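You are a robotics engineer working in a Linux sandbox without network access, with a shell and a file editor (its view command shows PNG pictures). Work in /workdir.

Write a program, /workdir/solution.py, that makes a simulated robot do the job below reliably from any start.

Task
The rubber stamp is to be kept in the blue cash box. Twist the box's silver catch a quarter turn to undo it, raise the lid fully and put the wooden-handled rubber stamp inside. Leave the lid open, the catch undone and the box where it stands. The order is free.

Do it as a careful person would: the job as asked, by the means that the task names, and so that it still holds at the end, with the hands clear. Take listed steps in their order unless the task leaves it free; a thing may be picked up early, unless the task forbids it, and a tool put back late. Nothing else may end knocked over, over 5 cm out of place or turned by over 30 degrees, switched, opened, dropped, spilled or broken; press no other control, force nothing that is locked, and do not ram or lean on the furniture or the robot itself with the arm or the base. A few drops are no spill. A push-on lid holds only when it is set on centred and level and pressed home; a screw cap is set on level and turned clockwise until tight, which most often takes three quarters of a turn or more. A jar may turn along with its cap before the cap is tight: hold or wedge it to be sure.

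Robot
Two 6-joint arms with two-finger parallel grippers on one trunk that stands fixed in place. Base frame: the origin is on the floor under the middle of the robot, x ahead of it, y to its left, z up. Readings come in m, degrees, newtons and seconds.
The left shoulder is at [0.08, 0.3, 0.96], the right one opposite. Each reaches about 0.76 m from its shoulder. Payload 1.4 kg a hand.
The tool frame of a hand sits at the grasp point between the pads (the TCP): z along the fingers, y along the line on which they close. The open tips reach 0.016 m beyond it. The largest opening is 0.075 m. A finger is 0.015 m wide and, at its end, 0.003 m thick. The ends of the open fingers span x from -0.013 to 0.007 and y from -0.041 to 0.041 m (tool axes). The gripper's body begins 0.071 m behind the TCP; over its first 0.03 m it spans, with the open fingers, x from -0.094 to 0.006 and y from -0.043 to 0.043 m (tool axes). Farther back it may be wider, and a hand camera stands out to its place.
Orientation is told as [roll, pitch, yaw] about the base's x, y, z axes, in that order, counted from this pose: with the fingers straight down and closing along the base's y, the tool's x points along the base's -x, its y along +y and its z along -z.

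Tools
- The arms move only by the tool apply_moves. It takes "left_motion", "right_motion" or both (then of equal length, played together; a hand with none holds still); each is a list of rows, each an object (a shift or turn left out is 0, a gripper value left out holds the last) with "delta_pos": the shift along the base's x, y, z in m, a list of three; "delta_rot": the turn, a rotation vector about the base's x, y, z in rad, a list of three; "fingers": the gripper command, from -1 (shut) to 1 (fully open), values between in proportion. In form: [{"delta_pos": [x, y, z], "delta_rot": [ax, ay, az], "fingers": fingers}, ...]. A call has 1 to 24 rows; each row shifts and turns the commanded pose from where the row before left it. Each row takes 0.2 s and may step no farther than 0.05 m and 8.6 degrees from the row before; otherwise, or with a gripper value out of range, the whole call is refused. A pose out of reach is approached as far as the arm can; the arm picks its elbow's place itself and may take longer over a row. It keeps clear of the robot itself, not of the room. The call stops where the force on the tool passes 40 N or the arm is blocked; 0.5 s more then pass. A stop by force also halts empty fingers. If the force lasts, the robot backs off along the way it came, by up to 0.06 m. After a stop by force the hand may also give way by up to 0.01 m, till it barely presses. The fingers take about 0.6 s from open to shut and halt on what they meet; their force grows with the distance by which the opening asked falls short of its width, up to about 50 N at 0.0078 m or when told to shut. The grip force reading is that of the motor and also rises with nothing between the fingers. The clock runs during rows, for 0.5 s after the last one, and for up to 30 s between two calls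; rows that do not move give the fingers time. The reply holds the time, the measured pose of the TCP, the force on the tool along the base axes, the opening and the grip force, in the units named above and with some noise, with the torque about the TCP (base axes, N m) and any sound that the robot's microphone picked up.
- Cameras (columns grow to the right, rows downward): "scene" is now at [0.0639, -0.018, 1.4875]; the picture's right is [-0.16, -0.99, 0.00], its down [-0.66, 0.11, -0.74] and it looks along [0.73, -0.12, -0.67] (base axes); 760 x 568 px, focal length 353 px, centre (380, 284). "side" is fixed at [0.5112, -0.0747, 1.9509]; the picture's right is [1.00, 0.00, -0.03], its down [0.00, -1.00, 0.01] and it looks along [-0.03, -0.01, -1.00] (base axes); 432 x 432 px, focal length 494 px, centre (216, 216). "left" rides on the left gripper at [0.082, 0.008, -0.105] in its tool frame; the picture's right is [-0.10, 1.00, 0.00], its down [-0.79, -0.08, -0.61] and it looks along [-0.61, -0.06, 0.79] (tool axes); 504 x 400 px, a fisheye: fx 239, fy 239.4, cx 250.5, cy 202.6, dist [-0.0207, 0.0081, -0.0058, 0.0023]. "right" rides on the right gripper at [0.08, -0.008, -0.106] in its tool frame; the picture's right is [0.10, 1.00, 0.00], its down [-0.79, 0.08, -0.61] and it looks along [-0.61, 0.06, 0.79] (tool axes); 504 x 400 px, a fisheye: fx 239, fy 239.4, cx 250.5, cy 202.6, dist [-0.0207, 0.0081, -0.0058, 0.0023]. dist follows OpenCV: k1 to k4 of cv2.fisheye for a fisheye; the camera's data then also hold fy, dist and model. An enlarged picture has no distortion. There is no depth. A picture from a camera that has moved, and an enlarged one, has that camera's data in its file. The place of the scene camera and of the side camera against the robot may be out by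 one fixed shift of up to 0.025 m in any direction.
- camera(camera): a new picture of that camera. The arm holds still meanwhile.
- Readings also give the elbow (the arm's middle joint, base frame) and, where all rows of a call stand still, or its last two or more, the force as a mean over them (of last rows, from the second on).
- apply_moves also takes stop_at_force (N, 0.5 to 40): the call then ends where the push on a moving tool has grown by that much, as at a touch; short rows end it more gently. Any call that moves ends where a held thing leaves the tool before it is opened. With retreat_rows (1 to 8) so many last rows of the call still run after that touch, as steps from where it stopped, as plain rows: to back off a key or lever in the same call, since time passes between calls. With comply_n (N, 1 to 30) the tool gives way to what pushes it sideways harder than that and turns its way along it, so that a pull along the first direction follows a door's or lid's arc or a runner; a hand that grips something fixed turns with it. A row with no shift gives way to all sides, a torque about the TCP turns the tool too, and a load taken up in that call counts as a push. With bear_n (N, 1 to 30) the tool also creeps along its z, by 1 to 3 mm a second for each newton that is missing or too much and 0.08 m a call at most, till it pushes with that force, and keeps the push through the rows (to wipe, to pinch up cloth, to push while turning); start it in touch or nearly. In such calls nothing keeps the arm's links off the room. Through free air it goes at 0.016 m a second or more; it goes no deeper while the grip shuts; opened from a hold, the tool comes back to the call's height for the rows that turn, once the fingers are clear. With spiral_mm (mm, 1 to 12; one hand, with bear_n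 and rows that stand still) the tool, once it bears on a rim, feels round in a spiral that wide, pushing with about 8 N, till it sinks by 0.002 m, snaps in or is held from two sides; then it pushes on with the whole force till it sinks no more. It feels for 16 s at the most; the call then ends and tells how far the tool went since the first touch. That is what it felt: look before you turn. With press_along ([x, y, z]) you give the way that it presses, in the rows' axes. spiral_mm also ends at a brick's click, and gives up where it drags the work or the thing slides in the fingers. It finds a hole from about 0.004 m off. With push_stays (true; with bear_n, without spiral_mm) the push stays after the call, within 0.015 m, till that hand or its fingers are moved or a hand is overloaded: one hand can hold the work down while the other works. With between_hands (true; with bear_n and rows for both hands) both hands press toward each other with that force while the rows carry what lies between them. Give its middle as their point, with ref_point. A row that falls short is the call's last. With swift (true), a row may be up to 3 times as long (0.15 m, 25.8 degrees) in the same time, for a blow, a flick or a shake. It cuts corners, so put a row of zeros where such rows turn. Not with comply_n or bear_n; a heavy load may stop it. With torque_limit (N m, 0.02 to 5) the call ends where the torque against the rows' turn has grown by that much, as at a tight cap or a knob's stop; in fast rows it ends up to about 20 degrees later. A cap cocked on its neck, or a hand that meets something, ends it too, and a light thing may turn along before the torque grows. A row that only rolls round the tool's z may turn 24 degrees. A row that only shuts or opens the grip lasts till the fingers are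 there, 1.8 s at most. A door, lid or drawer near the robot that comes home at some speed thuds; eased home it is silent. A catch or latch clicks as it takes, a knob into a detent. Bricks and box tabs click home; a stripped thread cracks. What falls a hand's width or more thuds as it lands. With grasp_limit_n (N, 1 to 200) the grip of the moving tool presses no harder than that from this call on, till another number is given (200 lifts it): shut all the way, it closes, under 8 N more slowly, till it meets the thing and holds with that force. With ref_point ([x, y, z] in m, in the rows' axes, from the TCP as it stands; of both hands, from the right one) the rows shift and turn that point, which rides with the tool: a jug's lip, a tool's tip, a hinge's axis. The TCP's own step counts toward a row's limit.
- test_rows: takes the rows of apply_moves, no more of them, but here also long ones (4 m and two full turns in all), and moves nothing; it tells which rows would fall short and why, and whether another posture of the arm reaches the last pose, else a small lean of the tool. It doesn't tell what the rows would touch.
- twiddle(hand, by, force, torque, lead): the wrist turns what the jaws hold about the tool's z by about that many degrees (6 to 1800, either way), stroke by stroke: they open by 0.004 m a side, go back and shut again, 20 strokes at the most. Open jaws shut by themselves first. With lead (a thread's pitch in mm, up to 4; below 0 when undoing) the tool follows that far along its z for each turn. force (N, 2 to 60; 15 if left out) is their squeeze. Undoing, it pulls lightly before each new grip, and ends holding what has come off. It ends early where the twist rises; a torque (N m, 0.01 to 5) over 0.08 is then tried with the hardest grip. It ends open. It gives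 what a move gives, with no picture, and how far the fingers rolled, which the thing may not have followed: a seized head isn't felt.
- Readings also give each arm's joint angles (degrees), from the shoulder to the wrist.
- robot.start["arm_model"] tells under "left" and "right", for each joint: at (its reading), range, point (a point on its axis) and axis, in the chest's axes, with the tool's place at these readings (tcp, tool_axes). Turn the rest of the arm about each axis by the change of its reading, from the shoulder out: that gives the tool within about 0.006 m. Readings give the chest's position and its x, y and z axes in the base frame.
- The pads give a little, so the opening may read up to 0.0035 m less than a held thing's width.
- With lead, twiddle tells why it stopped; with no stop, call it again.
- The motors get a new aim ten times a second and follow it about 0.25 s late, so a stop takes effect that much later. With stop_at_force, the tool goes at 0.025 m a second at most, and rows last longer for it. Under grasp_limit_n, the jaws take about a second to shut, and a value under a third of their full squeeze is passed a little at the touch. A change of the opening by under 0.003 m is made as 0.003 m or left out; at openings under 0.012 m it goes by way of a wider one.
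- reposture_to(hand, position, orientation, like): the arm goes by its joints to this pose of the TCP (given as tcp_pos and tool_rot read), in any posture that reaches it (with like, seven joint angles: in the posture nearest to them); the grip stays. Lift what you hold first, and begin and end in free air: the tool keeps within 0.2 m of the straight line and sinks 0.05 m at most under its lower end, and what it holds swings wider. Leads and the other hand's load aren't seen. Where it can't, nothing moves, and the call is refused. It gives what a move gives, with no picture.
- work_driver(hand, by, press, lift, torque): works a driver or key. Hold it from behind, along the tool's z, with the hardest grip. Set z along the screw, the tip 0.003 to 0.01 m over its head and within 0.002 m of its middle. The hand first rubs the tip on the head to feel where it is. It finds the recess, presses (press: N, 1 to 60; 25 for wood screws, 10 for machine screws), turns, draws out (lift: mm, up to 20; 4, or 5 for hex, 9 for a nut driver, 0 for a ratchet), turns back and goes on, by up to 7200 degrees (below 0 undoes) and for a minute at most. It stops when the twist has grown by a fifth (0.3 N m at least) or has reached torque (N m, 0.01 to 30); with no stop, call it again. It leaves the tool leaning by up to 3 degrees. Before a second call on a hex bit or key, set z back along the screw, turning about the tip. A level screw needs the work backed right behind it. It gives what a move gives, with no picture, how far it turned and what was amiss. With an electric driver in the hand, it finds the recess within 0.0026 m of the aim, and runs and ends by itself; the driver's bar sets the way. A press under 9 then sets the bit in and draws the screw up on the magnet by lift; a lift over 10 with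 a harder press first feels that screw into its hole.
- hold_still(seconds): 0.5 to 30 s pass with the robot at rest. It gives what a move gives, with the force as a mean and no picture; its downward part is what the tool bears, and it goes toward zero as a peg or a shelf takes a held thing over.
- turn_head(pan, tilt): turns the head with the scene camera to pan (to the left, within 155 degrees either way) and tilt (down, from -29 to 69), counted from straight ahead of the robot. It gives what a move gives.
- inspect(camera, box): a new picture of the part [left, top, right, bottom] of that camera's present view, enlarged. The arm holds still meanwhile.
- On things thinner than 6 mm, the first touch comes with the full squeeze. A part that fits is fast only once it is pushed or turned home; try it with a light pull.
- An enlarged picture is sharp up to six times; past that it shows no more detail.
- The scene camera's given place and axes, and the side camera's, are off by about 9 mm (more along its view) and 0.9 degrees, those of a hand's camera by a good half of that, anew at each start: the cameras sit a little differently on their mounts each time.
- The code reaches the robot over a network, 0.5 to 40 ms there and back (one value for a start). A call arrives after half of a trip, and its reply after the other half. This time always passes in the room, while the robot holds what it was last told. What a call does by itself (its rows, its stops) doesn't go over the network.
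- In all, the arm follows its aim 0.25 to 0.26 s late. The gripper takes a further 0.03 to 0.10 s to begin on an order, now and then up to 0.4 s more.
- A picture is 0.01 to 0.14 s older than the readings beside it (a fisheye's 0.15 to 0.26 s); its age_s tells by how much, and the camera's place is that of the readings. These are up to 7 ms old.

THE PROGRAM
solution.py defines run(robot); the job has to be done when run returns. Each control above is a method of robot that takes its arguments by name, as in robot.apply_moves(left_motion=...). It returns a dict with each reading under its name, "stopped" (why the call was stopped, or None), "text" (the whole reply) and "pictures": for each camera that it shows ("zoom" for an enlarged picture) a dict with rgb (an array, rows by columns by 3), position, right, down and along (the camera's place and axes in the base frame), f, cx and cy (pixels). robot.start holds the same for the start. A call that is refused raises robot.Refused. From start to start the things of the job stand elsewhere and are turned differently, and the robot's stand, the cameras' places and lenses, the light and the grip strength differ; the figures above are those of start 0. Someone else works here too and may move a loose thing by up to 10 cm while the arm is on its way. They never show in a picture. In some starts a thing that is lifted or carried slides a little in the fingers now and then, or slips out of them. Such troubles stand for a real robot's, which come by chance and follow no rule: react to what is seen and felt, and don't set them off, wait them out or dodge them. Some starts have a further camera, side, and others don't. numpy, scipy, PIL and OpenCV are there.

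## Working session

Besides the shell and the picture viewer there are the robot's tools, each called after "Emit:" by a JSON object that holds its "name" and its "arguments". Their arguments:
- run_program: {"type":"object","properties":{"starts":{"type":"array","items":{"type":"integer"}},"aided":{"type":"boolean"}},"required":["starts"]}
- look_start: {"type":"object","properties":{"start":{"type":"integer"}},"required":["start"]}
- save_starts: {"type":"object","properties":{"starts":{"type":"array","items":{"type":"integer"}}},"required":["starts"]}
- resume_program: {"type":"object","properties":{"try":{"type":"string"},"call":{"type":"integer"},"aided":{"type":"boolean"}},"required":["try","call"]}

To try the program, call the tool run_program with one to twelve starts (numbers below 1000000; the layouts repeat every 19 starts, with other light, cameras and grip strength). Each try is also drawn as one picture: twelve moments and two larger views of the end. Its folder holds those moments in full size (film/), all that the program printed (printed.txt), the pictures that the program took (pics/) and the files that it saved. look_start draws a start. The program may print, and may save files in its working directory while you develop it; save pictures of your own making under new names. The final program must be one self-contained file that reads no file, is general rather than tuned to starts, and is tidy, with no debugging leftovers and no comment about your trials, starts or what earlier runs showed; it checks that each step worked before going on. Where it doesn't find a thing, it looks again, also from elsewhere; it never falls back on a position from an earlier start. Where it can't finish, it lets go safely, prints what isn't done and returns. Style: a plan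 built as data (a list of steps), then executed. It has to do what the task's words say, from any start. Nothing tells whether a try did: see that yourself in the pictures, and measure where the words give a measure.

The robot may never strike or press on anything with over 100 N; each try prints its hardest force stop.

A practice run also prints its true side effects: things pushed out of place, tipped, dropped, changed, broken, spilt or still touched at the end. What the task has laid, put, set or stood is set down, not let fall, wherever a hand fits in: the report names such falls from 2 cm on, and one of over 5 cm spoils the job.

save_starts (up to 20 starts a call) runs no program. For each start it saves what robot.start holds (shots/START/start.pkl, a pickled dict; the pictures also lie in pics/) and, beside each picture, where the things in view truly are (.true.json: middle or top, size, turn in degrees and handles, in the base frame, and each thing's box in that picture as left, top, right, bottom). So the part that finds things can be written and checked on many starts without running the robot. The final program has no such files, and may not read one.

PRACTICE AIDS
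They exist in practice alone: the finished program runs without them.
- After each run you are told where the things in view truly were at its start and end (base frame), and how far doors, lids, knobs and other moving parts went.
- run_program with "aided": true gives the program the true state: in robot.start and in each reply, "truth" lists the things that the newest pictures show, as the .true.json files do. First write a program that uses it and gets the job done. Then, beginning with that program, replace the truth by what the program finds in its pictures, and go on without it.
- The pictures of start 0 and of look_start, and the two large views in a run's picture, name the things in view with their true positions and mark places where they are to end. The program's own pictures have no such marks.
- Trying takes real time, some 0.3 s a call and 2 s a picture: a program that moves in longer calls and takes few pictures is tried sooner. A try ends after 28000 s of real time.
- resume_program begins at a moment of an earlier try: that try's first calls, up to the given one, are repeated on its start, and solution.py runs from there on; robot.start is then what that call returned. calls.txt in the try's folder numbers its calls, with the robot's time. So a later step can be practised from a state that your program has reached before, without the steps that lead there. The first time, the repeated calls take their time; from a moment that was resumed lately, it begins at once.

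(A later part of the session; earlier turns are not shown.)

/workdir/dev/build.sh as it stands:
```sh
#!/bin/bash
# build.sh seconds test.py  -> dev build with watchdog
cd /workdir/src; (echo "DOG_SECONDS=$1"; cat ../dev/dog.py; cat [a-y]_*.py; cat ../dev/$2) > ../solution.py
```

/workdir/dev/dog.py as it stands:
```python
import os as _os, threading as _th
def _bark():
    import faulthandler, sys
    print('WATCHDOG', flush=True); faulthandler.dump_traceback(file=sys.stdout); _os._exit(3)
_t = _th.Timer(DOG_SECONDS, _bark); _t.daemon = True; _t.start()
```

```bash
cd /workdir; cat src/e_plan.py src/g_run.py dev/trace.py
```

```text
# ---------------------------------------------------------------- planning
#
# A score is the least margin that a plan leaves, in mm to the nearest obstacle or degrees to a joint's limit,
# less a little for awkwardness. path(box) gives a plan's tool poses for wherever the box is then seen to be.

Plan = namedtuple('Plan', 'score hand opening pad path tools')
FEASIBLE, COMFORTABLE = 2, 6


def best_of(plans):
    return max(plans, key=lambda plan: plan.score)


def tool_axes(yaw, pitch, roll):
    """With all three zero the fingers point ahead and the camera hangs below them."""
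    return rot(Z, yaw) @ rot(Y, 90 + pitch) @ rot(Z, roll)


def tool_at(R, pad, point):
    """The tool pose with axes R that brings its point pad to a point."""
    return pose(R, point - (R @ pad[..., None])[..., 0])


def bearing(hand, point):
    offset = point - SHOULDER[hand]
    return np.degrees(np.arctan2(offset[..., 1], offset[..., 0]))


def margins(hand, tools, opening, *groups, most=200):
    """For rows of tool poses: the joint room, and the clearance from each group of obstacles if worth working out."""
    q = ik(hand, tools)
    room = joint_room(q)
    least = room.min(1)
    some = np.argsort(-np.minimum(least, 15), kind='stable')[:min(most, np.sum(least > -25))]
    gaps = np.full((len(groups),) + room.shape, -99.)
    if len(some):
        centres, radii = arm_balls(hand, q[some], opening, 1 if len(some) < 100 else 3)
        gaps[:, some] = [nearest(centres, obstacles, radii) for obstacles in groups]
    return (room, *(np.where(gaps == -99, np.minimum(room, 0) - 99, gaps)))


def wing_top(angle):
    """Where a finger lies on the catch's wing as it rolls the wing over."""
    a = np.radians(angle)
    return np.stack([0 * a - 110, 12.5 * np.sin(a), 29 + 13 * np.cos(a) + 2.5 * np.sin(a)], -1) * MM


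OVER_THE_WING = np.array([-15, 0, 22]) * MM


def plan_catch(box, around):
    """How to lay the flat of a finger on the wing. The plan's path takes points in the box's frame."""
    near = around + [(box, part) for part in (SHUT_BOX, TAB, PIN, HOOK_SWEEP)]
    points = np.vstack([wing_top(0) + OVER_THE_WING, wing_top(np.array([0, 45, 90]))])

    def plan(hand, side, opening):
        pad = np.array([-0.003, side * (opening / 2 + 0.004), 0.009])

        def score(P):
            R = tool_axes(*P.T)
            room, gap = (m.min(1) for m in margins(hand, tool_at(R[:, None], pad, apply(box, points)), opening, near))
            flat = R @ unit(np.array([0, side, 0.13])) @ box[:3, :3]
            tilt, across = np.degrees(np.arccos(-flat[:, 2])), np.degrees(np.arcsin(flat[:, 1]))
            awkward = 3 * ramp(tilt, 10, 40) + np.maximum(tilt - 35, 0) + 3 * ramp(np.abs(across + 5), 5, 25) + (opening > 0)
            return np.minimum(np.minimum(room / 2, gap), 8) + np.minimum(room, 30) / 30 + np.minimum(gap, 15) / 20 - awkward

        P, best = search(score, [bearing(hand, box[:3, 3]), 20, -90 * side], [85, 22, 27], 800)
        R = tool_axes(*P)
        return Plan(best, hand, opening, pad, lambda box, point: tool_at(R, pad, apply(box, point)), tool_at(R, pad, apply(box, points)))

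    return best_of(plan(*way) for way in itertools.product(SHOULDER, (-1, 1), (0, FULL_OPENING)))


TAB_GRIP, OFF_THE_TAB = np.array([-93.5, -68, 62]) * MM, -0.025 * X


def plan_lid(box, around):
    """How to pinch the lid's tab, by its faces or by its ends, and go round with it.

    The plan's path takes the lid's angle and an offset in the lid's frame. The tab may turn between the pads.
    """
    angles, pad = np.array([0, 0, 25, 50, 72, 90, 102.]), np.array([-0.001, 0, 0.011])
    offsets = np.vstack([OFF_THE_TAB, np.zeros((len(angles) - 1, 3))])

    def plan(hand, roll):
        by_ends = roll % 180 == 0
        width = np.ptp(TAB, axis=0)[1 if by_ends else 2]

        def path(P, box, angle, offset=0):
            share = np.asarray(angle) / 100
            spin, lean, skew = (P[..., k] * (1 - share) + P[..., k + 1] * share for k in (0, 2, 4))
            R = rot(X, roll + lean) @ rot(Y, 90) @ rot(Z, skew) @ rot(Y, spin)
            return box @ lid_pose(angle) @ tool_at(R, pad, TAB_GRIP + offset + P[..., 6:] * Y)

        def score(P):
            room, gap, face = margins(hand, path(P[:, None], box, angles, offsets), width, around + [(box, WING_SWEEP)],
                                      [(box, TRAY), (box @ lid_pose(angles), LID)])
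            reach = np.minimum(room[:, :-1].min(1), room[:, -1] + 20)
            awkward = np.abs(P[:, 2:6]).mean(1) / 20 + (1 if by_ends else np.abs(P[:, 0] - P[:, 1]) / 100)
            margin = np.minimum(np.minimum(reach / 2, gap.min(1) + 2), np.minimum(2 * face.min(1) + 4, 8))
            return margin + np.minimum(room.min(1), 30) / 20 - awkward

        P, best = search(score, np.zeros(7), [105, 105, 10, 10, 10, 10, 0 if by_ends else 0.015], 1000, rounds=8)
        return Plan(best, hand, width + 0.021, pad, lambda *where: path(P, *where), path(P, box, angles, offsets))

    return best_of(plan(*way) for way in itertools.product(SHOULDER, (-90, 0, 90, 180)))


def between(first, last, share):
    """Places of the box on the way from one to another."""
    x, y = (first[k, 3] * (1 - share) + last[k, 3] * share for k in (0, 1))
    return stand(x, y, yaw_of(first) + share * yaw_of(inv(first) @ last), TABLE_Z)


def plan_swivel(box, goal, lid, around):
    """How two shut hands hold the tray between their tips to slide it to a goal.

    Gives two plans, whose path takes the box's first and last place, the share of the way and a distance off the face.
    """
    shares, offs = np.array([0, 0, 0.5, 1, 1]), np.array([30, 10, 10, 10, 30]) * MM
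    tips, pad = finger_points(0), 0.014 * Z
    tips = tips[tips[:, 2] > 0.011] - pad

    def plan(hand, point, outward):
        def path(P, box, goal, share, off=0):
            place = between(box, goal, share)
            R = tool_axes(P[..., 0] + P[..., 1] * share, P[..., 2], P[..., 3])
            normal = place[..., :3, :3] @ outward
            depth = np.max(-(normal[..., None, :] @ R)[..., 0, :] @ tips.T, -1) + off
            return tool_at(R, pad, apply(place, point) + depth[..., None] * normal)

        def score(P):
            tools = path(P[:, None], box, goal, shares, offs)
            room, gap, face = margins(hand, tools, 0, around, box_parts(between(box, goal, shares), lid), most=90)
            glancing = dot(tools[..., :3, 2], between(box, goal, shares)[:, :3, :3] @ outward).max(1)
            margin = np.minimum(np.minimum(room / 2, gap - 3), 3 * face - 20).min(1)
            return np.minimum(margin, 9) - 6 * ramp(glancing, -0.6, 0) - np.abs(P[:, 3]) / 200

        turn = yaw_of(inv(box) @ goal)
        P, best = search(score, [bearing(hand, apply(box, point)), turn / 2, 35, 0], [80, abs(turn) / 2, 30, 105], 600, 40, 5)
        return Plan(best, hand, 0, outward, lambda *where: path(P, *where), path(P, box, goal, shares, offs))

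    pairs = []
    for axis, offset in itertools.product((0, 1), (0, -0.4, 0.4, -0.78, 0.78)):
        outward = np.eye(3)[axis] * np.sign(box[1, axis] + goal[1, axis])
        middle = offset * TRAY[1] * np.eye(3)[1 - axis] + 0.035 * Z
        pair = [plan(hand, middle + sign * outward * TRAY[1], sign * outward) for hand, sign in zip(SHOULDER, (1, -1))]
        pairs.append((min(plan.score for plan in pair) - abs(offset) - (axis == 0), pair))
    return max(pairs, key=lambda scored: scored[0])


STAMP_OPENING, KNOB_PAD = 0.06, np.array([-0.002, 0, 0.006])
OVER_THE_RIM = 0.068


def backed_off(tool):
    return pose(p=0.018 * Z - 0.04 * tool[..., :3, 2]) @ tool


def knob_margin(hand, R, knob, around, extra=()):
    """The margin with the pads at the knob, backed off from there and in any extra poses that follow from the first."""
    tool = tool_at(R, KNOB_PAD, knob)
    tools = np.stack([tool, backed_off(tool)] + [shift @ tool for shift in extra], 1)
    return np.minimum(*margins(hand, tools, STAMP_OPENING, around, most=400)).min(1)


def plan_pick(hand, stamp, around, lean=None):
    """How to take the stamp by its knob. The plan's pad field holds the tool's pitch and roll, which lean can fix."""
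    knob = apply(stamp, KNOB)

    def score(P):
        R = tool_axes(*P.T)
        tool = tool_at(R, KNOB_PAD, knob)
        own = np.minimum(*(nearest(apply(tool, finger_points(opening)), [(stamp, STAMP_BLOCK), (stamp, STAMP_NECK)])
                           for opening in (2 * KNOB_RADIUS, STAMP_OPENING)))
        margin = np.minimum(knob_margin(hand, R, knob, around), 2 * own + 10)
        askew = np.degrees(np.arcsin(np.abs(R[:, :, 1] @ stamp[:3, 2])))
        return np.minimum(margin, 14) - askew / 20 - np.abs(P[:, 0] - bearing(hand, knob)) / 50 - np.abs(P[:, 1] - 40) / 50

    middle, span = ((40, 0), (42, 64)) if lean is None else (lean, (0, 0))
    P, best = search(score, np.r_[bearing(hand, knob), middle], np.r_[85, span], 600 if lean is None else 60, rounds=6)
    return Plan(best, hand, STAMP_OPENING, P[1:], lambda knob: tool_at(tool_axes(*P), KNOB_PAD, knob), None)


def plan_drop(hand, box, height, around, lean=None):
    """How to set the stamp down in the open box with its knob at a height. The pad field is as for plan_pick."""
    reach = 0.041 if height > 2 * KNOB_RADIUS else 0.075

    def knob(P, box):
        return apply(box, P[..., 3:] @ np.eye(2, 3) + (FLOOR_OF_TRAY + height) * Z)

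    def score(P):
        margin = knob_margin(hand, tool_axes(*P[:, :3].T), knob(P, box), around + hollow_box(box), [pose(p=OVER_THE_RIM * Z)])
        return np.minimum(margin, 14) - np.abs(P[:, 2]) / 10 - P[:, 1] / 30 - 10 * np.linalg.norm(P[:, 3:], axis=1) + 2

    middle, span = ((55, 0), (20, 25)) if lean is None else (lean, (0, 0))
    P, best = search(score, np.r_[bearing(hand, box[:3, 3]), middle, 0, 0], np.r_[80, span, 0.081 - reach, 0.121 - reach], 1500)
    return Plan(best, hand, STAMP_OPENING, P[1:3], lambda box: tool_at(tool_axes(*P[:3]), KNOB_PAD, knob(P, box)), None)


def reach_knobs(hand, knobs, lean, around):
    """For each place of the knob, the best margin with the tool at this pitch and roll, and the yaw that gives it."""
    yaws = bearing(hand, knobs) + np.array([0, -20, 20, -40, 40, -60, 60])[:, None]
    scores = np.array([knob_margin(hand, tool_axes(yaw, *lean), knobs, around) for yaw in yaws])
    return scores.max(0), np.take_along_axis(yaws, np.argmax(np.minimum(scores, 16), 0)[None], 0)[0]


def route(hand, start, goal, opening, obstacles, load=None):
    """Joint angles that lead from start to goal clear of the obstacles; a load (points in the tool's frame) stays low."""
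    count = int(np.clip(np.abs(goal - start).max() / 2.5, 12, 40))
    shares = np.linspace(0, 1, count)
    bulges = np.stack([np.sin(np.pi * shares) ** 0.8, np.sin(2 * np.pi * shares)], 1)

    def paths(P):
        return np.clip(start + shares[:, None] * (goal - start) + bulges @ P.reshape(-1, 2, 6), Q_LOW + [2, 2, 5, 2, 2, 2], Q_HIGH - 2)

    def gaps(q, stride):
        gap = clearance(hand, q, opening, obstacles, stride)
        return gap if load is None else np.minimum(gap, nearest(apply(fk(hand, q), load), obstacles) + 12)

    def score(P):
        q = paths(P)
        cost = np.mean((np.maximum(40 - gaps(q, 7), 0) / 10) ** 3, 1) + np.linalg.norm(np.diff(q, axis=1), axis=2).sum(1) / 50
        if load is not None:
            carried = apply(fk(hand, q), load)
            height, ahead = carried[..., 2].min(2) - TABLE_Z, carried[..., 0].mean(2)
            cost += np.mean(np.maximum(height - 0.02, 0) / 0.03 + 6 * ramp(-ahead, -0.56, -0.46), 1)
        return -cost

    needed = min(10, gaps(np.array([start, goal]), 1).min() - 3)
    for width in (15, 35, 60):
        P, _ = search(score, np.zeros(12), np.repeat([width, width / 2], 6), 60, 32, 6)
        if gaps(paths(P)[0], 1).min() > needed:
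            return paths(P)[0, 1:]
    raise Trouble('there is no free way for the %s arm' % hand)


def viewpoint(arm, near, points, obstacles, merit=lambda eyes: 0, leeway=200):
    """Joint angles close to near at which the hand's camera has the points in its picture; merit rates its place."""
    lens = arm.lens

    def score(P):
        to_camera = arm.eye @ inv(fk(arm.hand, near + P))
        local = apply(to_camera, points)
        shown = lens.shows(lens.centre + (lens.project(local) - lens.centre) * 1.15) & (local[..., 2] > 0.05)
        safe = np.minimum(clearance(arm.hand, near + P, FULL_OPENING, obstacles, 5) - 45, 2 * joint_room(near + P) - 10)
        return shown.mean(1) + merit(inv(to_camera)[:, :3, 3]) + np.minimum(safe, 0) / 20 - np.linalg.norm(P, axis=1) / leeway

    return near + search(score, np.zeros(6), [35, 50, 60, 50, 50, 50], 500, rounds=8)[0]


# ---------------------------------------------------------------- the plan

Step = namedtuple('Step', 'name act done tries needs')


def build_plan():
    """Each step has a check of its own, and is tried till that passes, once the checks that it needs have passed."""
    box_found, stamp_found = (lambda job: job.box_found), (lambda job: job.stamp is not None)
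    return [
        Step('raise the hands and check their cameras', Job.raise_hands, Job.hands_ready, 2, []),
        Step('find the cash box', Job.find_box, box_found, 2, []),
        Step('find the stamp', Job.find_stamp, stamp_found, 1, [box_found]),
        Step('clear the way', Job.clear_the_way, lambda job: job.way_is_clear, 4, [box_found, stamp_found]),
        Step('undo the catch', Job.undo_catch, Job.catch_is_undone, 6, [box_found]),
        Step('raise the lid', Job.raise_lid, Job.lid_is_up, 5, [Job.catch_is_undone]),
        Step('leave the box where it stood', Job.put_box_back, Job.box_is_back, 4, [box_found]),
        Step('put the stamp inside', Job.put_stamp_inside, Job.stamp_is_inside, 10, [Job.lid_is_up]),
    ]


def attempt(job, act):
    try:
        act(job)
        return True
    except (Trouble, job.robot.Refused) as trouble:
        print('Trouble:', trouble)
        return False


def run(robot):
    job, plan = Job(robot), build_plan()
    for _ in range(2):
        for step in plan:
            for _ in range(step.tries if all(need(job) for need in step.needs) else 0):
                if not step.done(job) and not attempt(job, step.act):
                    attempt(job, Job.recover)
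        attempt(job, Job.recover)
        undone = [step.name for step in plan[4:] if not step.done(job)]
        if not undone:
            print('Done: the catch is undone, the lid is up and the stamp is in the box.')
            return
    print('Not done:', '; '.join(undone))


# ---- development tracing
import builtins, time, pickle, traceback
np.set_printoptions(precision=1,suppress=True,linewidth=200,floatmode='fixed')
_f=open("log.txt","w"); TR={}; LAST={}; DEPTH=[0]; JOB=[]
def print(*a,**k): builtins.print(' '*DEPTH[0]+'#%d'%LAST.get('n',0),*a,file=_f,flush=True,**k)
class Spy:
    def __init__(s,r): s.r=r; s.start=r.start; s.Refused=r.Refused; s.note(r.start); LAST['n']=0
    def note(s,r):
        TR.update({t['name']:t for t in r.get('truth',[])})
        for l in r.get('text','').split('\n'):
            if any(w in l for w in ('sound','heard','microphone','out of reach')) and r is not s.start: print('TEXT',l[:150])
    def __getattr__(s,n):
        def f(**k):
            LAST['n']+=1; r=getattr(s.r,n)(**k); s.note(r)
            if r.get('stopped'): print('STOPPED',r['stopped'])
            return r
        return f
def tbox():
    b=TR['cash box']; d=np.array(TR['cash box lid']['pivot'])-TR['cash box catch']['pivot']
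    return stand(*b['centre'][:2],np.degrees(np.arctan2(d[1],d[0])),0.9)
def tstate():
    if 'cash box catch' not in TR or 'cash box' not in TR: return ''
    st=TR.get('rubber stamp',{})
    return 'T[c%.0f l%.0f box %s %.0f st %s t%s]'%(TR['cash box catch']['now'],TR['cash box lid']['now'],TR['cash box']['centre'][:2],TR['cash box']['yaw'],st.get('centre'),st.get('tilt'))
def wrap(cls,name,info=None):
    f=getattr(cls,name)
    def g(s,*a,**k):
        t=time.time(); DEPTH[0]+=1
        try: r=f(s,*a,**k)
        except Trouble as e: DEPTH[0]-=1; print(name,'!',e); raise
        DEPTH[0]-=1; print(name,info(s,r,*a) if info else tstate(),'%.0fs'%(time.time()-t) if time.time()-t>8 else ''); return r
    setattr(cls,name,g)
for n in ('swivel','undo_catch','raise_lid','follow_lid','relay_stamp','clear_the_way','put_stamp_inside'): wrap(Job,n)
wrap(Job,'pick_stamp',lambda s,r,p:'%s score %.1f lean %s op %.1f %s'%(p.hand,p.score,p.pad,s.holder.opening*1e3,tstate()))
wrap(Job,'spot_box',lambda s,r:'%s %s %.1f lid %.0f'%(r,s.box[:2,3]*1e3,yaw_of(s.box),s.lid))
wrap(Job,'find_stamp',lambda s,r:'%s up %.1f'%(s.knob*1e3,s.stamp[2,2]))
wrap(Job,'see_catch',lambda s,r,*a:'%s %s'%(s.catch,tstate()))
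wrap(Job,'see_stamp',lambda s,r,a,sh:'%.2f %s err %s'%(LAST['fit'],s.knob*1e3,a.error))
wrap(Job,'check_grip',lambda s,r,*a:'%.2f knob %s up %.2f op %.1f'%(LAST['fit'],apply(s.held,KNOB)*1e3,(s.holder.tool@s.held)[2,2],s.holder.opening*1e3))
wrap(Job,'nearest_place',lambda s,r,*a:'%.0f'%yaw_of(inv(s.home)@r))
_fit=StampFinder.fit
def fit(s,*a,**k):
    r=_fit(s,*a,**k); LAST['fit']=r[1]; return r
StampFinder.fit=fit
_fe=fit_edges
def fit_edges(*a):
    r=_fe(*a); LAST['share']=r[2]; return r
_sb=Job.see_box
def see_box(s,arm,view=None):
    before=apply(inv(s.box)@arm.tool,TIP_Z*Z); r=_sb(s,arm,view); after=apply(inv(s.box)@arm.tool,TIP_Z*Z)
    print('see_box',arm.hand[0],r,'%.2f'%LAST['share'],'tip',after*1e3,'moved',(after-before)*1e3); return r
Job.see_box=see_box
_cr=Arm.creep
def creep(s,tool,*a):
    _cr(s,tool,*a); e=(s.tool-tool)[:3,3]*1e3
    if np.linalg.norm(e)>3: print('creep off',e,'q3 %.0f'%s.q[2])
Arm.creep=creep
_run=run
def run(robot):
    try: _run(Spy(robot))
    except Exception: print(traceback.format_exc()); raise
    print('END',tstate())
```

```bash
cd /workdir; sed -n 1,310p src/f_job.py
```

```text
# ---------------------------------------------------------------- the job

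READY = np.array([0, 0, 85, 35, 0, 0.])
PARKED = {'left': np.array([12, -22, 102, 45, 0, 0.]), 'right': np.array([-12, -22, 102, 45, 0, 0.])}
WORKTOP, AROUND_BOX = corners(block(420, 900, -480, 400, 900, 960)), corners(block(-125, 125, -135, 135, 0, 80))
SWIVELS = (0, 15, -15, 20, -20, 25, -25, 30, -30, 40, -40, 50, -50, 60, -60)


class Job:
    """The robot and what it knows of the box and the stamp."""

    def __init__(self, robot):
        self.robot, self.belief = robot, Belief()
        self.arms = {hand: Arm(robot, hand, self.belief) for hand in SHOULDER}
        self.head = View(robot.start['pictures']['scene'])
        self.hands_up = self.box_found = self.box_touched = False
        self.catch, self.lid = None, 0
        self.first_place = self.stamp = self.holder = self.held = self.taken_at = None
        self.way_is_clear = False

    @property
    def box(self):
        return self.belief.box()

    @property
    def home(self):
        """Where the box is to stay."""
        return self.box if self.first_place is None else self.first_place

    # ------------------------------------------------------------ getting about

    def around(self, stamp=True, room=ROOM):
        known = stamp and self.stamp is not None
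        return room + ([(self.stamp, STAMP_BLOCK), (self.stamp, STAMP_HANDLE)] if known else [])

    def obstacles(self, arm, room=ROOM):
        other = [(other.tool, WHOLE_HAND) for other in self.arms.values() if other is not arm]
        return self.around(room=room) + other + (hollow_box(self.box, self.lid) if self.box_found else [])

    def go(self, arm, goal, room=ROOM):
        arm.travel(route(arm.hand, arm.q, goal, arm.opening, self.obstacles(arm, room)))

    def park(self, *hands):
        for hand in hands or SHOULDER:
            arm = self.arms[hand]
            if np.abs(arm.q - PARKED[hand]).max() > 8:
                self.go(arm, PARKED[hand])
            arm.anchor()

    def take_arm(self, hand):
        self.park(*(other for other in SHOULDER if other != hand))
        return self.arms[hand]

    def raise_hands(self):
        arms = self.arms.values()
        if not self.hands_up:
            drive({arm: [ik(arm.hand, pose(p=0.11 * Z) @ arm.tool)] for arm in arms})
            self.hands_up = True
        for change in ([0, 0, 0, 0, 0, 0], [0, -10, 10, -10, 15, 0], [0, -10, 10, 0, -15, 25]):
            for arm in arms:
                if not arm.calibrated:
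                    arm.grip(FULL_OPENING)
                    drive({arm: [READY + change]})
                    arm.calibrate()
        drive({arm: [PARKED[arm.hand]] for arm in arms})
        self.park()
        self.turn_head(-3, 43)

    def hands_ready(self):
        return all(arm.calibrated for arm in self.arms.values())

    def turn_head(self, pan, tilt):
        self.robot.turn_head(pan=pan, tilt=tilt)
        self.head = take_picture(self.robot, 'scene')
        self.belief.loosen('head', HEAD_ERROR / 4)

    def head_camera(self, mean=None):
        offset = (self.belief.mean if mean is None else mean)[SLOTS['head']]
        return twist(offset, self.head.pose[:3, 3]) @ self.head.pose

    def head_view(self, points):
        """An enlarged picture of the points from the head, with the arms marked as hiding what is behind them."""
        to_camera = inv(self.head_camera())
        pixels, size = self.head.project(apply(to_camera, points)), np.array(self.head.light.shape[::-1])
        middle, half = (pixels.min(0) + pixels.max(0)) / 2, np.minimum(np.max(np.ptp(pixels, axis=0) / size) * 0.55 + 0.01, 0.5) * size
        middle = np.clip(middle, half, size - half)
        view = take_picture(self.robot, 'scene', np.r_[middle - half, middle + half])
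        for arm in self.arms.values():
            centres, radii = arm_balls(arm.hand, arm.q, arm.opening)
            centres = apply(to_camera, centres)
            for pixel, radius in zip(view.project(centres), (radii + 0.015) * view.focal[0] / np.maximum(centres[:, 2], 0.1)):
                cv2.circle(view.hidden, np.clip(pixel, -4000, 4000).astype(int), int(radius), 1, -1)
        return view

    def head_turns(self):
        """Lets the caller look, and look again with the head turned to either side."""
        self.park()
        yield
        for pan, tilt in ((-25, 45), (20, 45), (-3, 43)):
            self.turn_head(pan, tilt)
            yield

    # ------------------------------------------------------------ seeing the box

    def find_box(self):
        for _ in self.head_turns():
            if self.spot_box():
                return
        raise Trouble('the blue cash box is not to be seen')

    def spot_box(self):
        """Finds the box, its front and the angle of its lid from the head."""
        view, camera = self.head_view(WORKTOP + [0, 0, 0.18 * (self.catch is not None)] * (WORKTOP > 0.95)), self.head_camera()
        cover, before, to_camera = blue_cover(view), self.box, inv(camera)

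        def score(P):
            return np.array([cover(to_camera @ stand(x, y, yaw, TABLE_Z), lid) for x, y, yaw, lid in P])

        if self.box_found:
            lids = (0,) if self.catch is None else (0, LID_OPEN)
            fits = [search(score, [*before[:2, 3], yaw_of(before), lid], [0.12, 0.12, 60, 0], 400, 40, 8) for lid in lids]
            P = max(fits, key=lambda fit: fit[1])[0]
        else:
            blue = blur(ramp(view.blue, -0.25, 0.15) * (1 - view.hidden), 0.05 * view.focal[0])
            ray = camera[:3, :3] @ view.rays(np.unravel_index(np.argmax(blue), blue.shape)[::-1])
            middle = camera[:3, 3] + ray * (TABLE_Z + 0.06 - camera[2, 3]) / ray[2]
            P = search(score, [*middle[:2], 0, 0], [0.08, 0.08, 100, 0], 250, 40, 6)[0]
        self.belief.move_box(stand(*P[:3], TABLE_Z), [0.015, 0.015, 3])
        if not all(self.belief.see_box(view, self.head_camera, P[3]) for _ in range(2)):
            self.belief.move_box(before, np.zeros(3))
            return False
        if not self.box_found:
            view, M = self.head_view(apply(self.box, AROUND_BOX)), inv(self.head_camera()) @ self.box
            votes = [silver_votes(view, M @ stand(0, 0, turn)) for turn in (0, 180)]
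            if abs(votes[0] - votes[1]) < 2:
                return False
            self.belief.move_box(self.box @ stand(0, 0, 180 * np.argmax(votes)), np.zeros(3))
        elif self.first_place is not None and not self.box_touched and np.linalg.norm((self.box - before)[:3, 3]) > 0.025:
            self.first_place = self.box @ inv(before) @ self.first_place
        self.box_found, self.box_touched, self.lid = True, False, P[3]
        return True

    def see_box(self, arm, view=None):
        self.belief.loosen(arm.hand, np.full(6, 0.1))
        self.belief.loosen('box', [0.5 * MM, 0.5 * MM, 0.1])
        view = view or arm.view()
        return self.belief.see_box(view, arm.camera, self.lid) and self.belief.see_box(view, arm.camera, self.lid)

    def survey_box(self, arm, near, **options):
        """Fixes the hand's place against the box from a viewpoint close to the joint angles near."""
        points = options.pop('points', apply(self.box, surface(SHUT_BOX, 0.09)))
        self.go(arm, viewpoint(arm, near, points, self.obstacles(arm), **options))
        view = arm.view()
        if not self.see_box(arm, view):
            raise Trouble('the box is not where it was seen')
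        return view

    def touch_box(self, spread):
        self.first_place, self.box_touched = self.home, True
        self.belief.loosen('box', spread)

    # ------------------------------------------------------------ making room

    def nearest_place(self, *planners, start, stamp=True):
        """The place of the box, turned as little as possible from start, at which all these planners succeed."""
        tried = []
        for turn in SWIVELS:
            place, score = start @ stand(0, 0, turn), np.inf
            for planner in planners:
                if score > -5:
                    score = min(score, planner(place, self.around(stamp)).score)
            if score > (FEASIBLE if turn == 0 else COMFORTABLE):
                return place
            tried.append((score - abs(turn) / 20, place))
        score, place = max(tried, key=lambda scored: scored[0])
        if score < -2:
            raise Trouble('it is out of reach, however the box is turned')
        return place

    def box_is_at(self, place, within=0.008):
        return np.linalg.norm(apply(self.box, corners(TRAY)) - apply(place, corners(TRAY)), axis=1).max() < within

    def swivel(self, goal):
        """Slides the box to a goal between the tips of both hands."""
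        score, plans = plan_swivel(self.box, goal, self.lid, self.around())
        if score < -3:
            raise Trouble('the hands cannot get at both sides of the box')
        pairs, before = [(self.arms[plan.hand], plan) for plan in plans], self.box
        for arm, plan in pairs:
            arm.grip(0)
            self.survey_box(arm, ik(arm.hand, plan.path(self.box, goal, 0, 0.03)))
            self.go(arm, ik(arm.hand, plan.path(self.box, goal, 0, 0.03)))
            self.see_box(arm)
        box = self.box
        if np.linalg.norm((box - before)[:3, 3]) > 0.03:
            raise Trouble('the box is not where it was seen')
        goal = goal if self.first_place is not None else box @ inv(before) @ goal

        def squeeze(shares, newtons, off=0):
            paths = {}
            for arm, plan in pairs:
                normals = between(box, goal, shares)[:, :3, :3] @ plan.pad
                paths[arm] = arm.leads(plan.path(box, goal, shares, off), -newtons * normals)
            drive(paths, 1.5)

        for arm, plan in pairs:
            arm.creep(plan.path(box, goal, 0, 0.006), 3, 2 * MM)
        self.touch_box([0.005, 0.005, 2])
        try:
            squeeze(np.zeros(1), 1)
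            squeeze(np.zeros(1), 8)
            self.belief.move_box(goal, np.zeros(3))
            squeeze(np.linspace(0, 1, 12), 8)
            squeeze(np.ones(1), 0)
        finally:
            squeeze(np.ones(1), 0, 0.03)
        self.find_box()

    def shift_box(self, goal, within):
        for _ in range(3):
            if self.box_is_at(goal, within):
                return
            self.swivel(goal)

    def put_box_back(self):
        self.swivel(self.home)

    def box_is_back(self):
        return self.box_is_at(self.home, 0.012)

    # ------------------------------------------------------------ the catch

    def catch_place(self, stamp=True):
        """Where the box has to stand for the catch; if it must be turned for the lid too, the one turn serves both."""
        if plan_lid(self.home, self.around(stamp)).score > FEASIBLE:
            return self.nearest_place(plan_catch, start=self.home, stamp=stamp)
        return self.nearest_place(plan_lid, plan_catch, start=self.home, stamp=stamp)

    def see_catch(self, arm, near):
        box = self.box

        def facing(eyes):
            local = apply(inv(box), eyes) - CATCH_PIVOT
            return ramp(-unit(local)[:, 0], 0, 0.45) - 3 * np.abs(np.linalg.norm(local, axis=1) - 0.22)

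        points = np.vstack([surface(SHUT_BOX, 0.13), surface(HOOK_SWEEP, 0.03)])
        view = self.survey_box(arm, near, points=apply(box, points), merit=facing)
        M = inv(arm.camera(self.belief.mean)) @ self.box
        angle = catch_angle(view, M)
        if angle is None:
            if self.catch is None and silver_votes(view, M @ stand(0, 0, 180)) > silver_votes(view, M):
                self.belief.move_box(self.box @ stand(0, 0, 180), np.zeros(3))
            raise Trouble('the catch is not to be seen')
        self.catch = angle

    def undo_catch(self):
        """Lays a finger on the catch's wing and rolls it over, so that nothing pushes the box sideways."""
        if plan_catch(self.box, self.around()).score < FEASIBLE:
            self.shift_box(self.catch_place(), 0.025)
        plan = plan_catch(self.box, self.around())
        if plan.score < 0:
            raise Trouble('the catch is out of reach')
        arm = self.take_arm(plan.hand)
        arm.grip(plan.opening)
        near = ik(arm.hand, plan.path(self.box, wing_top(0) + OVER_THE_WING))
        self.see_catch(arm, near)
        if self.catch_is_undone():
            return
        first = np.clip(self.catch, 0, 60)
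        self.go(arm, ik(arm.hand, plan.path(self.box, wing_top(first) + 2 * OVER_THE_WING)))
        self.see_box(arm)
        try:
            arm.slide([plan.path(self.box, wing_top(first) + OVER_THE_WING)])
            arm.creep(plan.path(self.box, wing_top(first) + 0.01 * Z), 3)
            self.see_box(arm)
            arm.creep(plan.path(self.box, wing_top(first) + 0.005 * Z), 3)
            arm.creep(plan.path(self.box, wing_top(first) + 0.001 * Z), 1)
            self.touch_box([0.002, 0.002, 0.7])
            for newtons in (4, 10):
                arm.slide([plan.path(self.box, wing_top(first))], [-newtons * Z], plan.pad)
            for angle in np.linspace(first, CATCH_UNDONE, 4):
                force = self.box[:3, :3] @ (4 * rot(-X, angle) @ Y - 9 * Z)
                arm.slide([plan.path(self.box, wing_top(angle))], [force], plan.pad)
        finally:
            arm.slide([plan.path(self.box, wing_top(CATCH_UNDONE) + way) for way in (0, 0.012 * Z, 2 * OVER_THE_WING)])
        self.see_catch(arm, near)

    def catch_is_undone(self):
        return self.catch is not None and self.catch > CATCH_UNDONE - 8

    # ------------------------------------------------------------ the lid

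    def raise_lid(self):
        """Pinches the tab and leads the lid round to its stop."""
        if not self.box_is_back() and plan_lid(self.home, self.around()).score > COMFORTABLE:
            self.shift_box(self.home, 0.012)
        if plan_lid(self.box, self.around()).score < FEASIBLE:
            self.shift_box(self.nearest_place(plan_lid, start=self.box), 0.025)
        plan = plan_lid(self.box, self.around())
        if plan.score < 0:
            raise Trouble('the lid is out of reach')
        arm = self.take_arm(plan.hand)
        arm.grip(plan.opening)
        self.survey_box(arm, ik(arm.hand, plan.path(self.box, 0, OFF_THE_TAB)))
        self.go(arm, ik(arm.hand, plan.path(self.box, 0, 1.4 * OFF_THE_TAB)))
        self.see_box(arm)
        try:
            arm.creep(plan.path(self.box, 0, 0.7 * OFF_THE_TAB), 3)
```

```bash
cd /workdir; sed -n 311,600p src/f_job.py
```

```text
            self.see_box(arm)
            for share in (0.3, 0):
                arm.creep(plan.path(self.box, 0, share * OFF_THE_TAB), 3)
            self.touch_box([0.004, 0.004, 1.5])
            arm.grip(0, 14)
            self.follow_lid(arm, plan)
        finally:
            arm.grip(plan.opening)
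            arm.slide([plan.path(self.box, self.lid, share * OFF_THE_TAB) for share in (0.7, 1.4)])
            self.lid = LID_OPEN if self.lid > 80 else 0
        self.find_box()

    def follow_lid(self, arm, plan):
        box, thickness = self.box, plan.opening - 0.021
        angles = np.arange(0, LID_OPEN - 1, 4.)
        angles = angles[np.cumprod(joint_room(ik(arm.hand, plan.path(box, angles))) > 0) > 0]
        for stretch in np.array_split(angles, 4):
            if abs(arm.opening - thickness) > 0.0045:
                raise Trouble('the tab is not between the fingers')
            lifts = box[:3, :3] @ rot(Y, stretch) @ Z * (2.5 * np.cos(np.radians(stretch + 12)))[:, None]
            arm.slide(plan.path(box, stretch), lifts, plan.pad)
            self.lid = stretch[-1]

    def lid_is_up(self):
        return self.lid == LID_OPEN

    # ------------------------------------------------------------ seeing the stamp

    def over_box(self, points, cuboid=TRAY):
        return np.all(np.abs(apply(inv(self.box), points)[..., :2]) < cuboid[1, :2], -1)

    def ground(self, point):
        """The height of what a thing at this point would rest on."""
        return TABLE_Z + self.over_box(point) * (FLOOR_OF_TRAY if self.lid else SHUT_BOX[1, 2])

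    @property
    def knob(self):
        return apply(self.stamp, KNOB)

    def stamp_finder(self, view, camera, point):
        view.hide_before(apply(inv(camera), point), [(inv(camera) @ frame, part) for frame, part in hollow_box(self.box, self.lid)])
        return StampFinder(view, np.linalg.norm(point - camera[:3, 3]))

    @staticmethod
    def fit_rests(finder, camera, point, span):
        """The best of the ways the stamp can rest near a point of the ground, as a score and a pose."""
        fits = []
        for rest in RESTS:
            def place(P):
                return stand(point[0] + P[..., 0], point[1] + P[..., 1], P[..., 2], point[2]) @ rest

            P, score = finder.fit(lambda P: inv(camera) @ place(P), np.array([span, span, 90 if rest is RESTS[0] else 180]))
            fits.append((score, place(P)))
        return max(fits, key=lambda fit: fit[0])

    def stamp_guesses(self, view, camera, reach):
        finder, guesses = StampFinder(view, reach), []
        for ray in view.rays(finder.hints()) @ camera[:3, :3].T:
            for level in (self.ground(self.box[:3, 3]), TABLE_Z):
                point = camera[:3, 3] + ray * (level + 0.028 - camera[2, 3]) / min(ray[2], -0.05) - 0.028 * Z
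                if len(guesses) < 8 and self.ground(point) == level and 0.45 < point[0] < 0.88 and abs(point[1]) < 0.55:
                    guesses.append(self.fit_rests(finder, camera, point, 0.04))
        return [stamp for score, stamp in sorted(guesses, key=lambda guess: -guess[0])[:3] if score > 0.25]

    def confirm_stamp(self, view, camera, guess):
        middle = apply(guess, 0.03 * Z)
        finder = self.stamp_finder(view, camera, middle)
        score, stamp = self.fit_rests(finder, camera, np.r_[middle[:2], self.ground(middle)], 0.04)
        if score > 0.48:
            self.stamp = stamp
        return score > 0.48

    def find_stamp(self):
        """Looks from the head, and then with each hand into the box and behind it."""
        self.stamp = None
        for _ in self.head_turns():
            for guess in self.stamp_guesses(self.head_view(WORKTOP), self.head_camera(), 0.8):
                near = apply(guess, 0.03 * Z) + corners(block(-60, 60, -60, 60, -30, 50))
                if self.confirm_stamp(self.head_view(near), self.head_camera(), guess):
                    return
        floor = surface(block(-50, 50, -90, 90, 30, 31), 0.05)
        for shift, hand in itertools.product((0 * X, 0.19 * X, -0.2 * Y, 0.2 * Y), ('right', 'left')):
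            arm, points = self.take_arm(hand), apply(self.box, floor) + shift
            arm.grip(FULL_OPENING)
            self.go(arm, viewpoint(arm, READY, points, self.obstacles(arm), self.clear_sight(points), 500))
            camera = arm.camera(self.belief.mean)
            for guess in self.stamp_guesses(arm.view(), camera, np.linalg.norm(points.mean(0) - camera[:3, 3])):
                if self.confirm_stamp(arm.view(), camera, guess):
                    return
        raise Trouble('the stamp is not to be seen')

    def clear_sight(self, points, reach=0.22):
        walls = hollow_box(self.box, self.lid)
        return lambda eyes: 2 * in_sight(eyes, points, walls).mean(1) - 4 * np.abs(np.linalg.norm(eyes - points.mean(0), axis=1) - reach)

    def fit_stamp(self, arm, stamp, shift, turn, swing=0):
        """The stamp's pose in the hand's camera, close to a guess; it may have swung about the line of the pads."""
        camera = arm.camera(self.belief.mean)
        finder = self.stamp_finder(arm.view(), camera, apply(stamp, KNOB))
        M = inv(camera) @ stamp
        knob = apply(M, KNOB)
        side = unit(np.cross(knob, Y))
        axes = np.array([side, np.cross(unit(knob), side), unit(knob)])

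        def place(P):
            R = rot(arm.eye[:3, 1], P[..., 6]) @ rot(camera[2, :3], P[..., 3]) @ rot(camera[0, :3], P[..., 4]) @ rot(camera[1, :3], P[..., 5])
            return pose(p=P[..., :3] @ axes) @ turn_about(knob, R) @ M

        P, score = finder.fit(place, np.r_[shift, shift, 0.6 * shift, turn, 5, 5, swing], 2500)
        return place(P) if score > 0.48 else None

    def see_stamp(self, arm, shift):
        """Fixes the resting stamp's place against the hand, and the hand's height with it."""
        M = self.fit_stamp(arm, self.stamp, shift, 25)
        if M is None:
            self.stamp = None
            raise Trouble('the stamp is not where it was seen')
        self.belief.see_at(lambda mean: arm.camera(mean) @ M @ pose(p=KNOB), self.knob, [0.03, 0.03, MM])
        seen = arm.camera(self.belief.mean) @ M
        turned = turn_about(self.knob, rot(Z, yaw_of(seen @ inv(self.stamp))))
        self.stamp = pose(p=apply(seen, KNOB) - self.knob) @ turned @ self.stamp

    def survey_stamp(self, arm, near):
        points = apply(self.stamp, STAMP_POINTS)
        self.go(arm, viewpoint(arm, near, points, self.obstacles(arm), self.clear_sight(points)))
        self.see_stamp(arm, 0.035)

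    # ------------------------------------------------------------ moving the stamp

    def has_stamp(self, arm):
        return 0.011 < arm.opening < 0.037

    def check_grip(self, swing=12):
        """Makes sure that the stamp is still held, and sees how."""
        arm = self.holder
        if not self.has_stamp(arm):
            raise Trouble('the stamp is not between the fingers')
        M = self.fit_stamp(arm, arm.tool @ self.held, 0.012, 12, swing)
        if M is not None:
            self.held = inv(arm.eye) @ M

    def pick_stamp(self, plan):
        arm, planned = self.take_arm(plan.hand), self.knob
        arm.grip(plan.opening)
        self.survey_stamp(arm, ik(arm.hand, backed_off(plan.path(self.knob))))
        if np.linalg.norm(self.knob - planned) > 0.025:
            raise Trouble('the stamp is not where it was seen')
        self.go(arm, ik(arm.hand, backed_off(plan.path(self.knob))), TABLE)
        arm.creep(backed_off(plan.path(self.knob)), 2, 2 * MM)
        self.see_stamp(arm, 0.014)
        tool, upright = plan.path(self.knob), self.stamp[2, 2] > 0.9
        arm.creep(pose(p=-0.012 * tool[:3, 2] + 0.003 * Z) @ tool, 2, 2 * MM)
        arm.creep(tool, 3, 1.5 * MM)
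        arm.grip(0, 25)
        self.holder, self.held, self.taken_at, self.stamp = arm, inv(arm.tool) @ self.stamp, arm.tool, None
        if not self.has_stamp(arm):
            raise Trouble('the fingers have missed the stamp')
        lifts = [pose(p=0.008 * Z - 0.003 * tool[:3, 2]) @ tool, backed_off(tool)] if upright else [pose(p=0.07 * Z) @ tool]
        arm.slide(lifts)
        self.check_grip(12 if upright else 100)

    def lowered(self, tool):
        """The tool's pose, moved up or down till the stamp that it holds just rests."""
        points = apply(tool @ self.held, STAMP_POINTS)
        return pose(p=(self.ground(points.mean(0)) - points[:, 2].min()) * Z) @ tool

    def set_stamp_down(self, place, height):
        """Carries the stamp to a height over the tool pose that place gives, lowers it and lets go."""
        arm = self.holder
        goal = ik(arm.hand, pose(p=height * Z) @ self.lowered(place()))
        arm.travel(route(arm.hand, arm.q, goal, arm.opening, self.obstacles(arm, room=TABLE), apply(self.held, STAMP_POINTS)))
        if self.over_box(arm.tool[:3, 3]):
            view = arm.view()
            view.hide(apply(arm.eye @ self.held, STAMP_POINTS), 8)
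            self.see_box(arm, view)
        arm.creep(pose(p=height * Z) @ self.lowered(place()), 2, 3 * MM)
        self.check_grip()
        tool = self.lowered(place())
        arm.slide([pose(p=h * Z) @ tool for h in np.linspace(height, 0.012, 3)[1:]])
        arm.creep(pose(p=0.005 * Z) @ tool, 2, 2 * MM)
        arm.slide([pose(p=-0.006 * Z) @ tool], pace=0.6)
        self.stamp = tool @ self.held
        arm.grip(STAMP_OPENING)
        self.holder = None
        arm.slide([tool, backed_off(tool)])
        self.stamp = self.nearest_rest(self.stamp)
        self.survey_stamp(arm, arm.q)

    def nearest_rest(self, stamp):
        """The resting pose with the knob in the same place that is most like a given pose."""
        yaws = np.arange(0, 360, 3.)
        rests = np.concatenate([stand(0, 0, yaws) @ rest for rest in RESTS] + [stand(0, 0, yaws) @ rest @ stand(0, 0, 180) for rest in RESTS])
        rest, knob = rests[np.argmax(np.sum(rests[:, :3, :3] * stamp[:3, :3], (1, 2)))], apply(stamp, KNOB)
        return pose(p=np.r_[(knob - apply(rest, KNOB))[:2], self.ground(knob)]) @ rest

    def best_pick(self, box, lid):
        return best_of(plan_pick(hand, self.stamp, TABLE + box_parts(box, lid)) for hand in SHOULDER)

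    def drops(self, box, lean=None, hands=SHOULDER):
        height = self.knob[2] - self.ground(self.knob)
        plans = [plan_drop(hand, box, height, TABLE, lean) for hand in hands]
        return [plan for plan in plans if plan.score > COMFORTABLE]

    def relay_stamp(self, pick, swept=()):
        """Moves the stamp to a bare spot from which a hand can best take it into the box, clear of the swept balls."""
        self.park()
        spots, free = bare_table(self.head_view(WORKTOP), self.head_camera())
        knobs = spots + (self.knob[2] - self.ground(self.knob)) * Z
        usable = (free > 0.038) & (np.linalg.norm(knobs - self.knob, axis=1) > 0.04)
        usable &= nearest(spots[:, None] + 0.03 * Z, box_parts(self.box, 0) + box_parts(self.home, 0)) > 50
        for centres, radii in swept:
            usable &= np.all(np.linalg.norm(spots[:, None] + 0.04 * Z - centres, axis=2) - radii > 0.07, 1)
        chosen = np.random.default_rng(0).permutation(np.flatnonzero(usable))[:400]
        if not len(chosen):
            raise Trouble('there is no free spot for the stamp')
        knobs, free, later = knobs[chosen], free[chosen], TABLE + box_parts(self.home, LID_OPEN)
        give, yaws = reach_knobs(pick.hand, knobs, pick.pad, TABLE + box_parts(self.box, self.lid))
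        merits = [np.minimum(reach_knobs(pick.hand, knobs, (38, 0), later)[0], 14) - 10]
        for drop in self.drops(self.home):
            onward = np.linalg.norm(knobs - drop.path(self.home)[:3, 3], axis=1)
            merits.append(np.minimum(reach_knobs(drop.hand, knobs, drop.pad, later)[0], 14) - 10 * onward)
        far = np.linalg.norm(knobs - self.knob, axis=1) * (10 + abs(pick.pad[1]))
        best = np.argmax(np.max(merits, 0) + 3 * np.minimum(give - 8, 0) + 100 * np.minimum(free, 0.07) - far)
        if give[best] < FEASIBLE:
            raise Trouble('there is no free spot for the stamp')
        self.pick_stamp(pick)
        self.set_stamp_down(lambda: tool_at(tool_axes(yaws[best], *pick.pad), KNOB_PAD, knobs[best]), 0.02)

    def clear_the_way(self):
        """Moves the stamp first if it is in the way of the work on the box, or awkward to take once the lid is up."""
        if self.stamp is None:
            self.find_stamp()
        place = self.catch_place(stamp=False)
        turned = not self.box_is_at(place)

        def work(around):
            return [plan_catch(place, around), plan_lid(place, around)] + (plan_swivel(self.home, place, 0, around)[1] if turned else [])

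        freely, later = work(ROOM), self.best_pick(self.home, LID_OPEN)
        in_the_way = any(plan.score < min(free.score - 1.5, COMFORTABLE) for plan, free in zip(work(self.around()), freely))
        if in_the_way or later.score < 10 or abs(later.pad[1]) > 15:
            self.shift_box(self.nearest_place(lambda box, _: self.best_pick(box, 0), start=self.box), 0.025)
            swept = [arm_balls(plan.hand, q, plan.opening, 5) for plan in freely for q in ik(plan.hand, plan.tools)]
            self.relay_stamp(self.best_pick(self.box, 0), swept + [(self.home[None, :3, 3], 0.14)] * turned)
        self.way_is_clear = True

    def put_stamp_inside(self):
        """Takes the stamp into the box with one hand if it can, else to a spot from which it can."""
        if self.stamp is None:
            self.find_stamp()
        if self.stamp_is_inside():
            return
        around, pick = TABLE + box_parts(self.box, self.lid), self.best_pick(self.box, self.lid)
        ways = [(plan_pick(drop.hand, self.stamp, around, drop.pad), drop) for drop in self.drops(self.box)]
        ways += [(pick, drop) for drop in self.drops(self.box, pick.pad, [pick.hand]) if abs(pick.pad[1]) < 30]
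        ways = [way for way in ways if way[0].score > COMFORTABLE]
        if not ways:
            if pick.score < -3:
                raise Trouble('the stamp is out of reach')
            return self.relay_stamp(pick)
        pick, drop = max(ways, key=lambda way: min(way[0].score, way[1].score))
        arm = self.take_arm(pick.hand)
        arm.grip(pick.opening)
        self.survey_box(arm, ik(arm.hand, pose(p=OVER_THE_RIM * Z) @ drop.path(self.box)))
        self.pick_stamp(pick)
        self.set_stamp_down(lambda: drop.path(self.box), OVER_THE_RIM)

    def stamp_is_inside(self):
        if self.stamp is None or self.lid == 0:
            return False
        return self.over_box(apply(self.stamp, STAMP_POINTS), TRAY + 0.004).all()

    # ------------------------------------------------------------ after trouble

    def let_go(self):
        """Sets down what a hand may still hold, and draws both arms back."""
        arm = self.holder
        if arm is not None and self.has_stamp(arm):
            self.set_stamp_down(lambda: self.taken_at, 0.02)
        elif arm is not None:
            self.holder = None
            arm.grip(STAMP_OPENING)
        self.park()

    def recover(self):
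        self.let_go()
        if self.box_found:
            self.find_box()
```

```bash
cd /workdir/dev; ./build.sh 1500 trace.py; ls /workdir/runs | tail -3
```

```text
014_start5
015_start22
015_start25
```

Emit:
{"name": "run_program", "arguments": {"starts": [25], "aided": true}}

```text
start 25: the program ran to its end; ended at 410 s after 187 calls; force stops 0; side effects: none; picture: runs/016_start25/film.png
truly, at the start (base frame, m): cash box catch middle [0.495, 0.079, 0.937], turned to 0.0 degrees (shut 0.0, open 90.0); cash box lid middle [0.587, 0.087, 0.976], turned to -0.0 degrees (shut 0.0, open 105.0); rubber stamp middle [0.584, -0.161, 0.939], turned 138.0 degrees; cash box middle [0.591, 0.09, 0.927], turned 8.0 degrees; stock card middle [0.57, 0.34, 0.9], turned -90.0 degrees; top side drawer unit drawer middle [0.712, 0.15, 0.773], slid to 0.0 (shut 0.0, open 0.475); ink pad middle [0.76, 0.25, 0.908], turned 0.0 degrees; coin middle [0.78, -0.24, 0.901], turned 60.0 degrees; coin middle [0.78, -0.2, 0.901], turned 30.0 degrees; coin middle [0.78, -0.16, 0.901], turned 0.0 degrees; microfibre cloth middle [0.701, -0.579, 0.903], its own corners [[0.531, -0.745, 0.903], [0.855, -0.747, 0.904], [0.863, -0.424, 0.903], [0.54, -0.422, 0.905]], 100% lying open; second side drawer unit drawer middle [0.712, 0.15, 0.619], slid to 0.0 (shut 0.0, open 0.475); side cupboard door middle [0.515, -0.452, 0.485], turned to 0.0 degrees (shut 0.0, open 108.0)
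truly, at the end (base frame, m): cash box catch middle [0.501, 0.079, 0.927], turned to 90.0 degrees (shut 0.0, open 90.0); cash box lid middle [0.726, 0.107, 1.038], turned to 105.0 degrees (shut 0.0, open 105.0); rubber stamp middle [0.56, 0.057, 0.943], turned 162.0 degrees; cash box middle [0.597, 0.088, 0.927], turned 10.0 degrees; stock card middle [0.57, 0.34, 0.9], turned -90.0 degrees; microfibre cloth middle [0.701, -0.579, 0.903], its own corners [[0.531, -0.745, 0.903], [0.855, -0.747, 0.904], [0.863, -0.424, 0.903], [0.54, -0.422, 0.905]], 100% lying open
truly, parts that move: cash box catch turns from 0 (shut) to 90 (open) degrees: 0 at the start, 0 to 90 on the way, 90 at the end; cash box lid turns from 0 (shut) to 105 (open) degrees: -0 at the start, -0 to 105 on the way, 105 at the end; top side drawer unit drawer slides from 0 (shut) to 475 (open) mm: 0 at the start, 0 to 0 on the way, 0 at the end; second side drawer unit drawer slides from 0 (shut) to 475 (open) mm: 0 at the start, 0 to 0 on the way, 0 at the end; side cupboard door turns from 0 (shut) to 108 (open) degrees: 0 at the start, 0 to 0 on the way, 0 at the end; stapler arm turns from 0 (shut) to 9 (open) degrees: -0 at the start, -0 to -0 on the way, -0 at the end
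```

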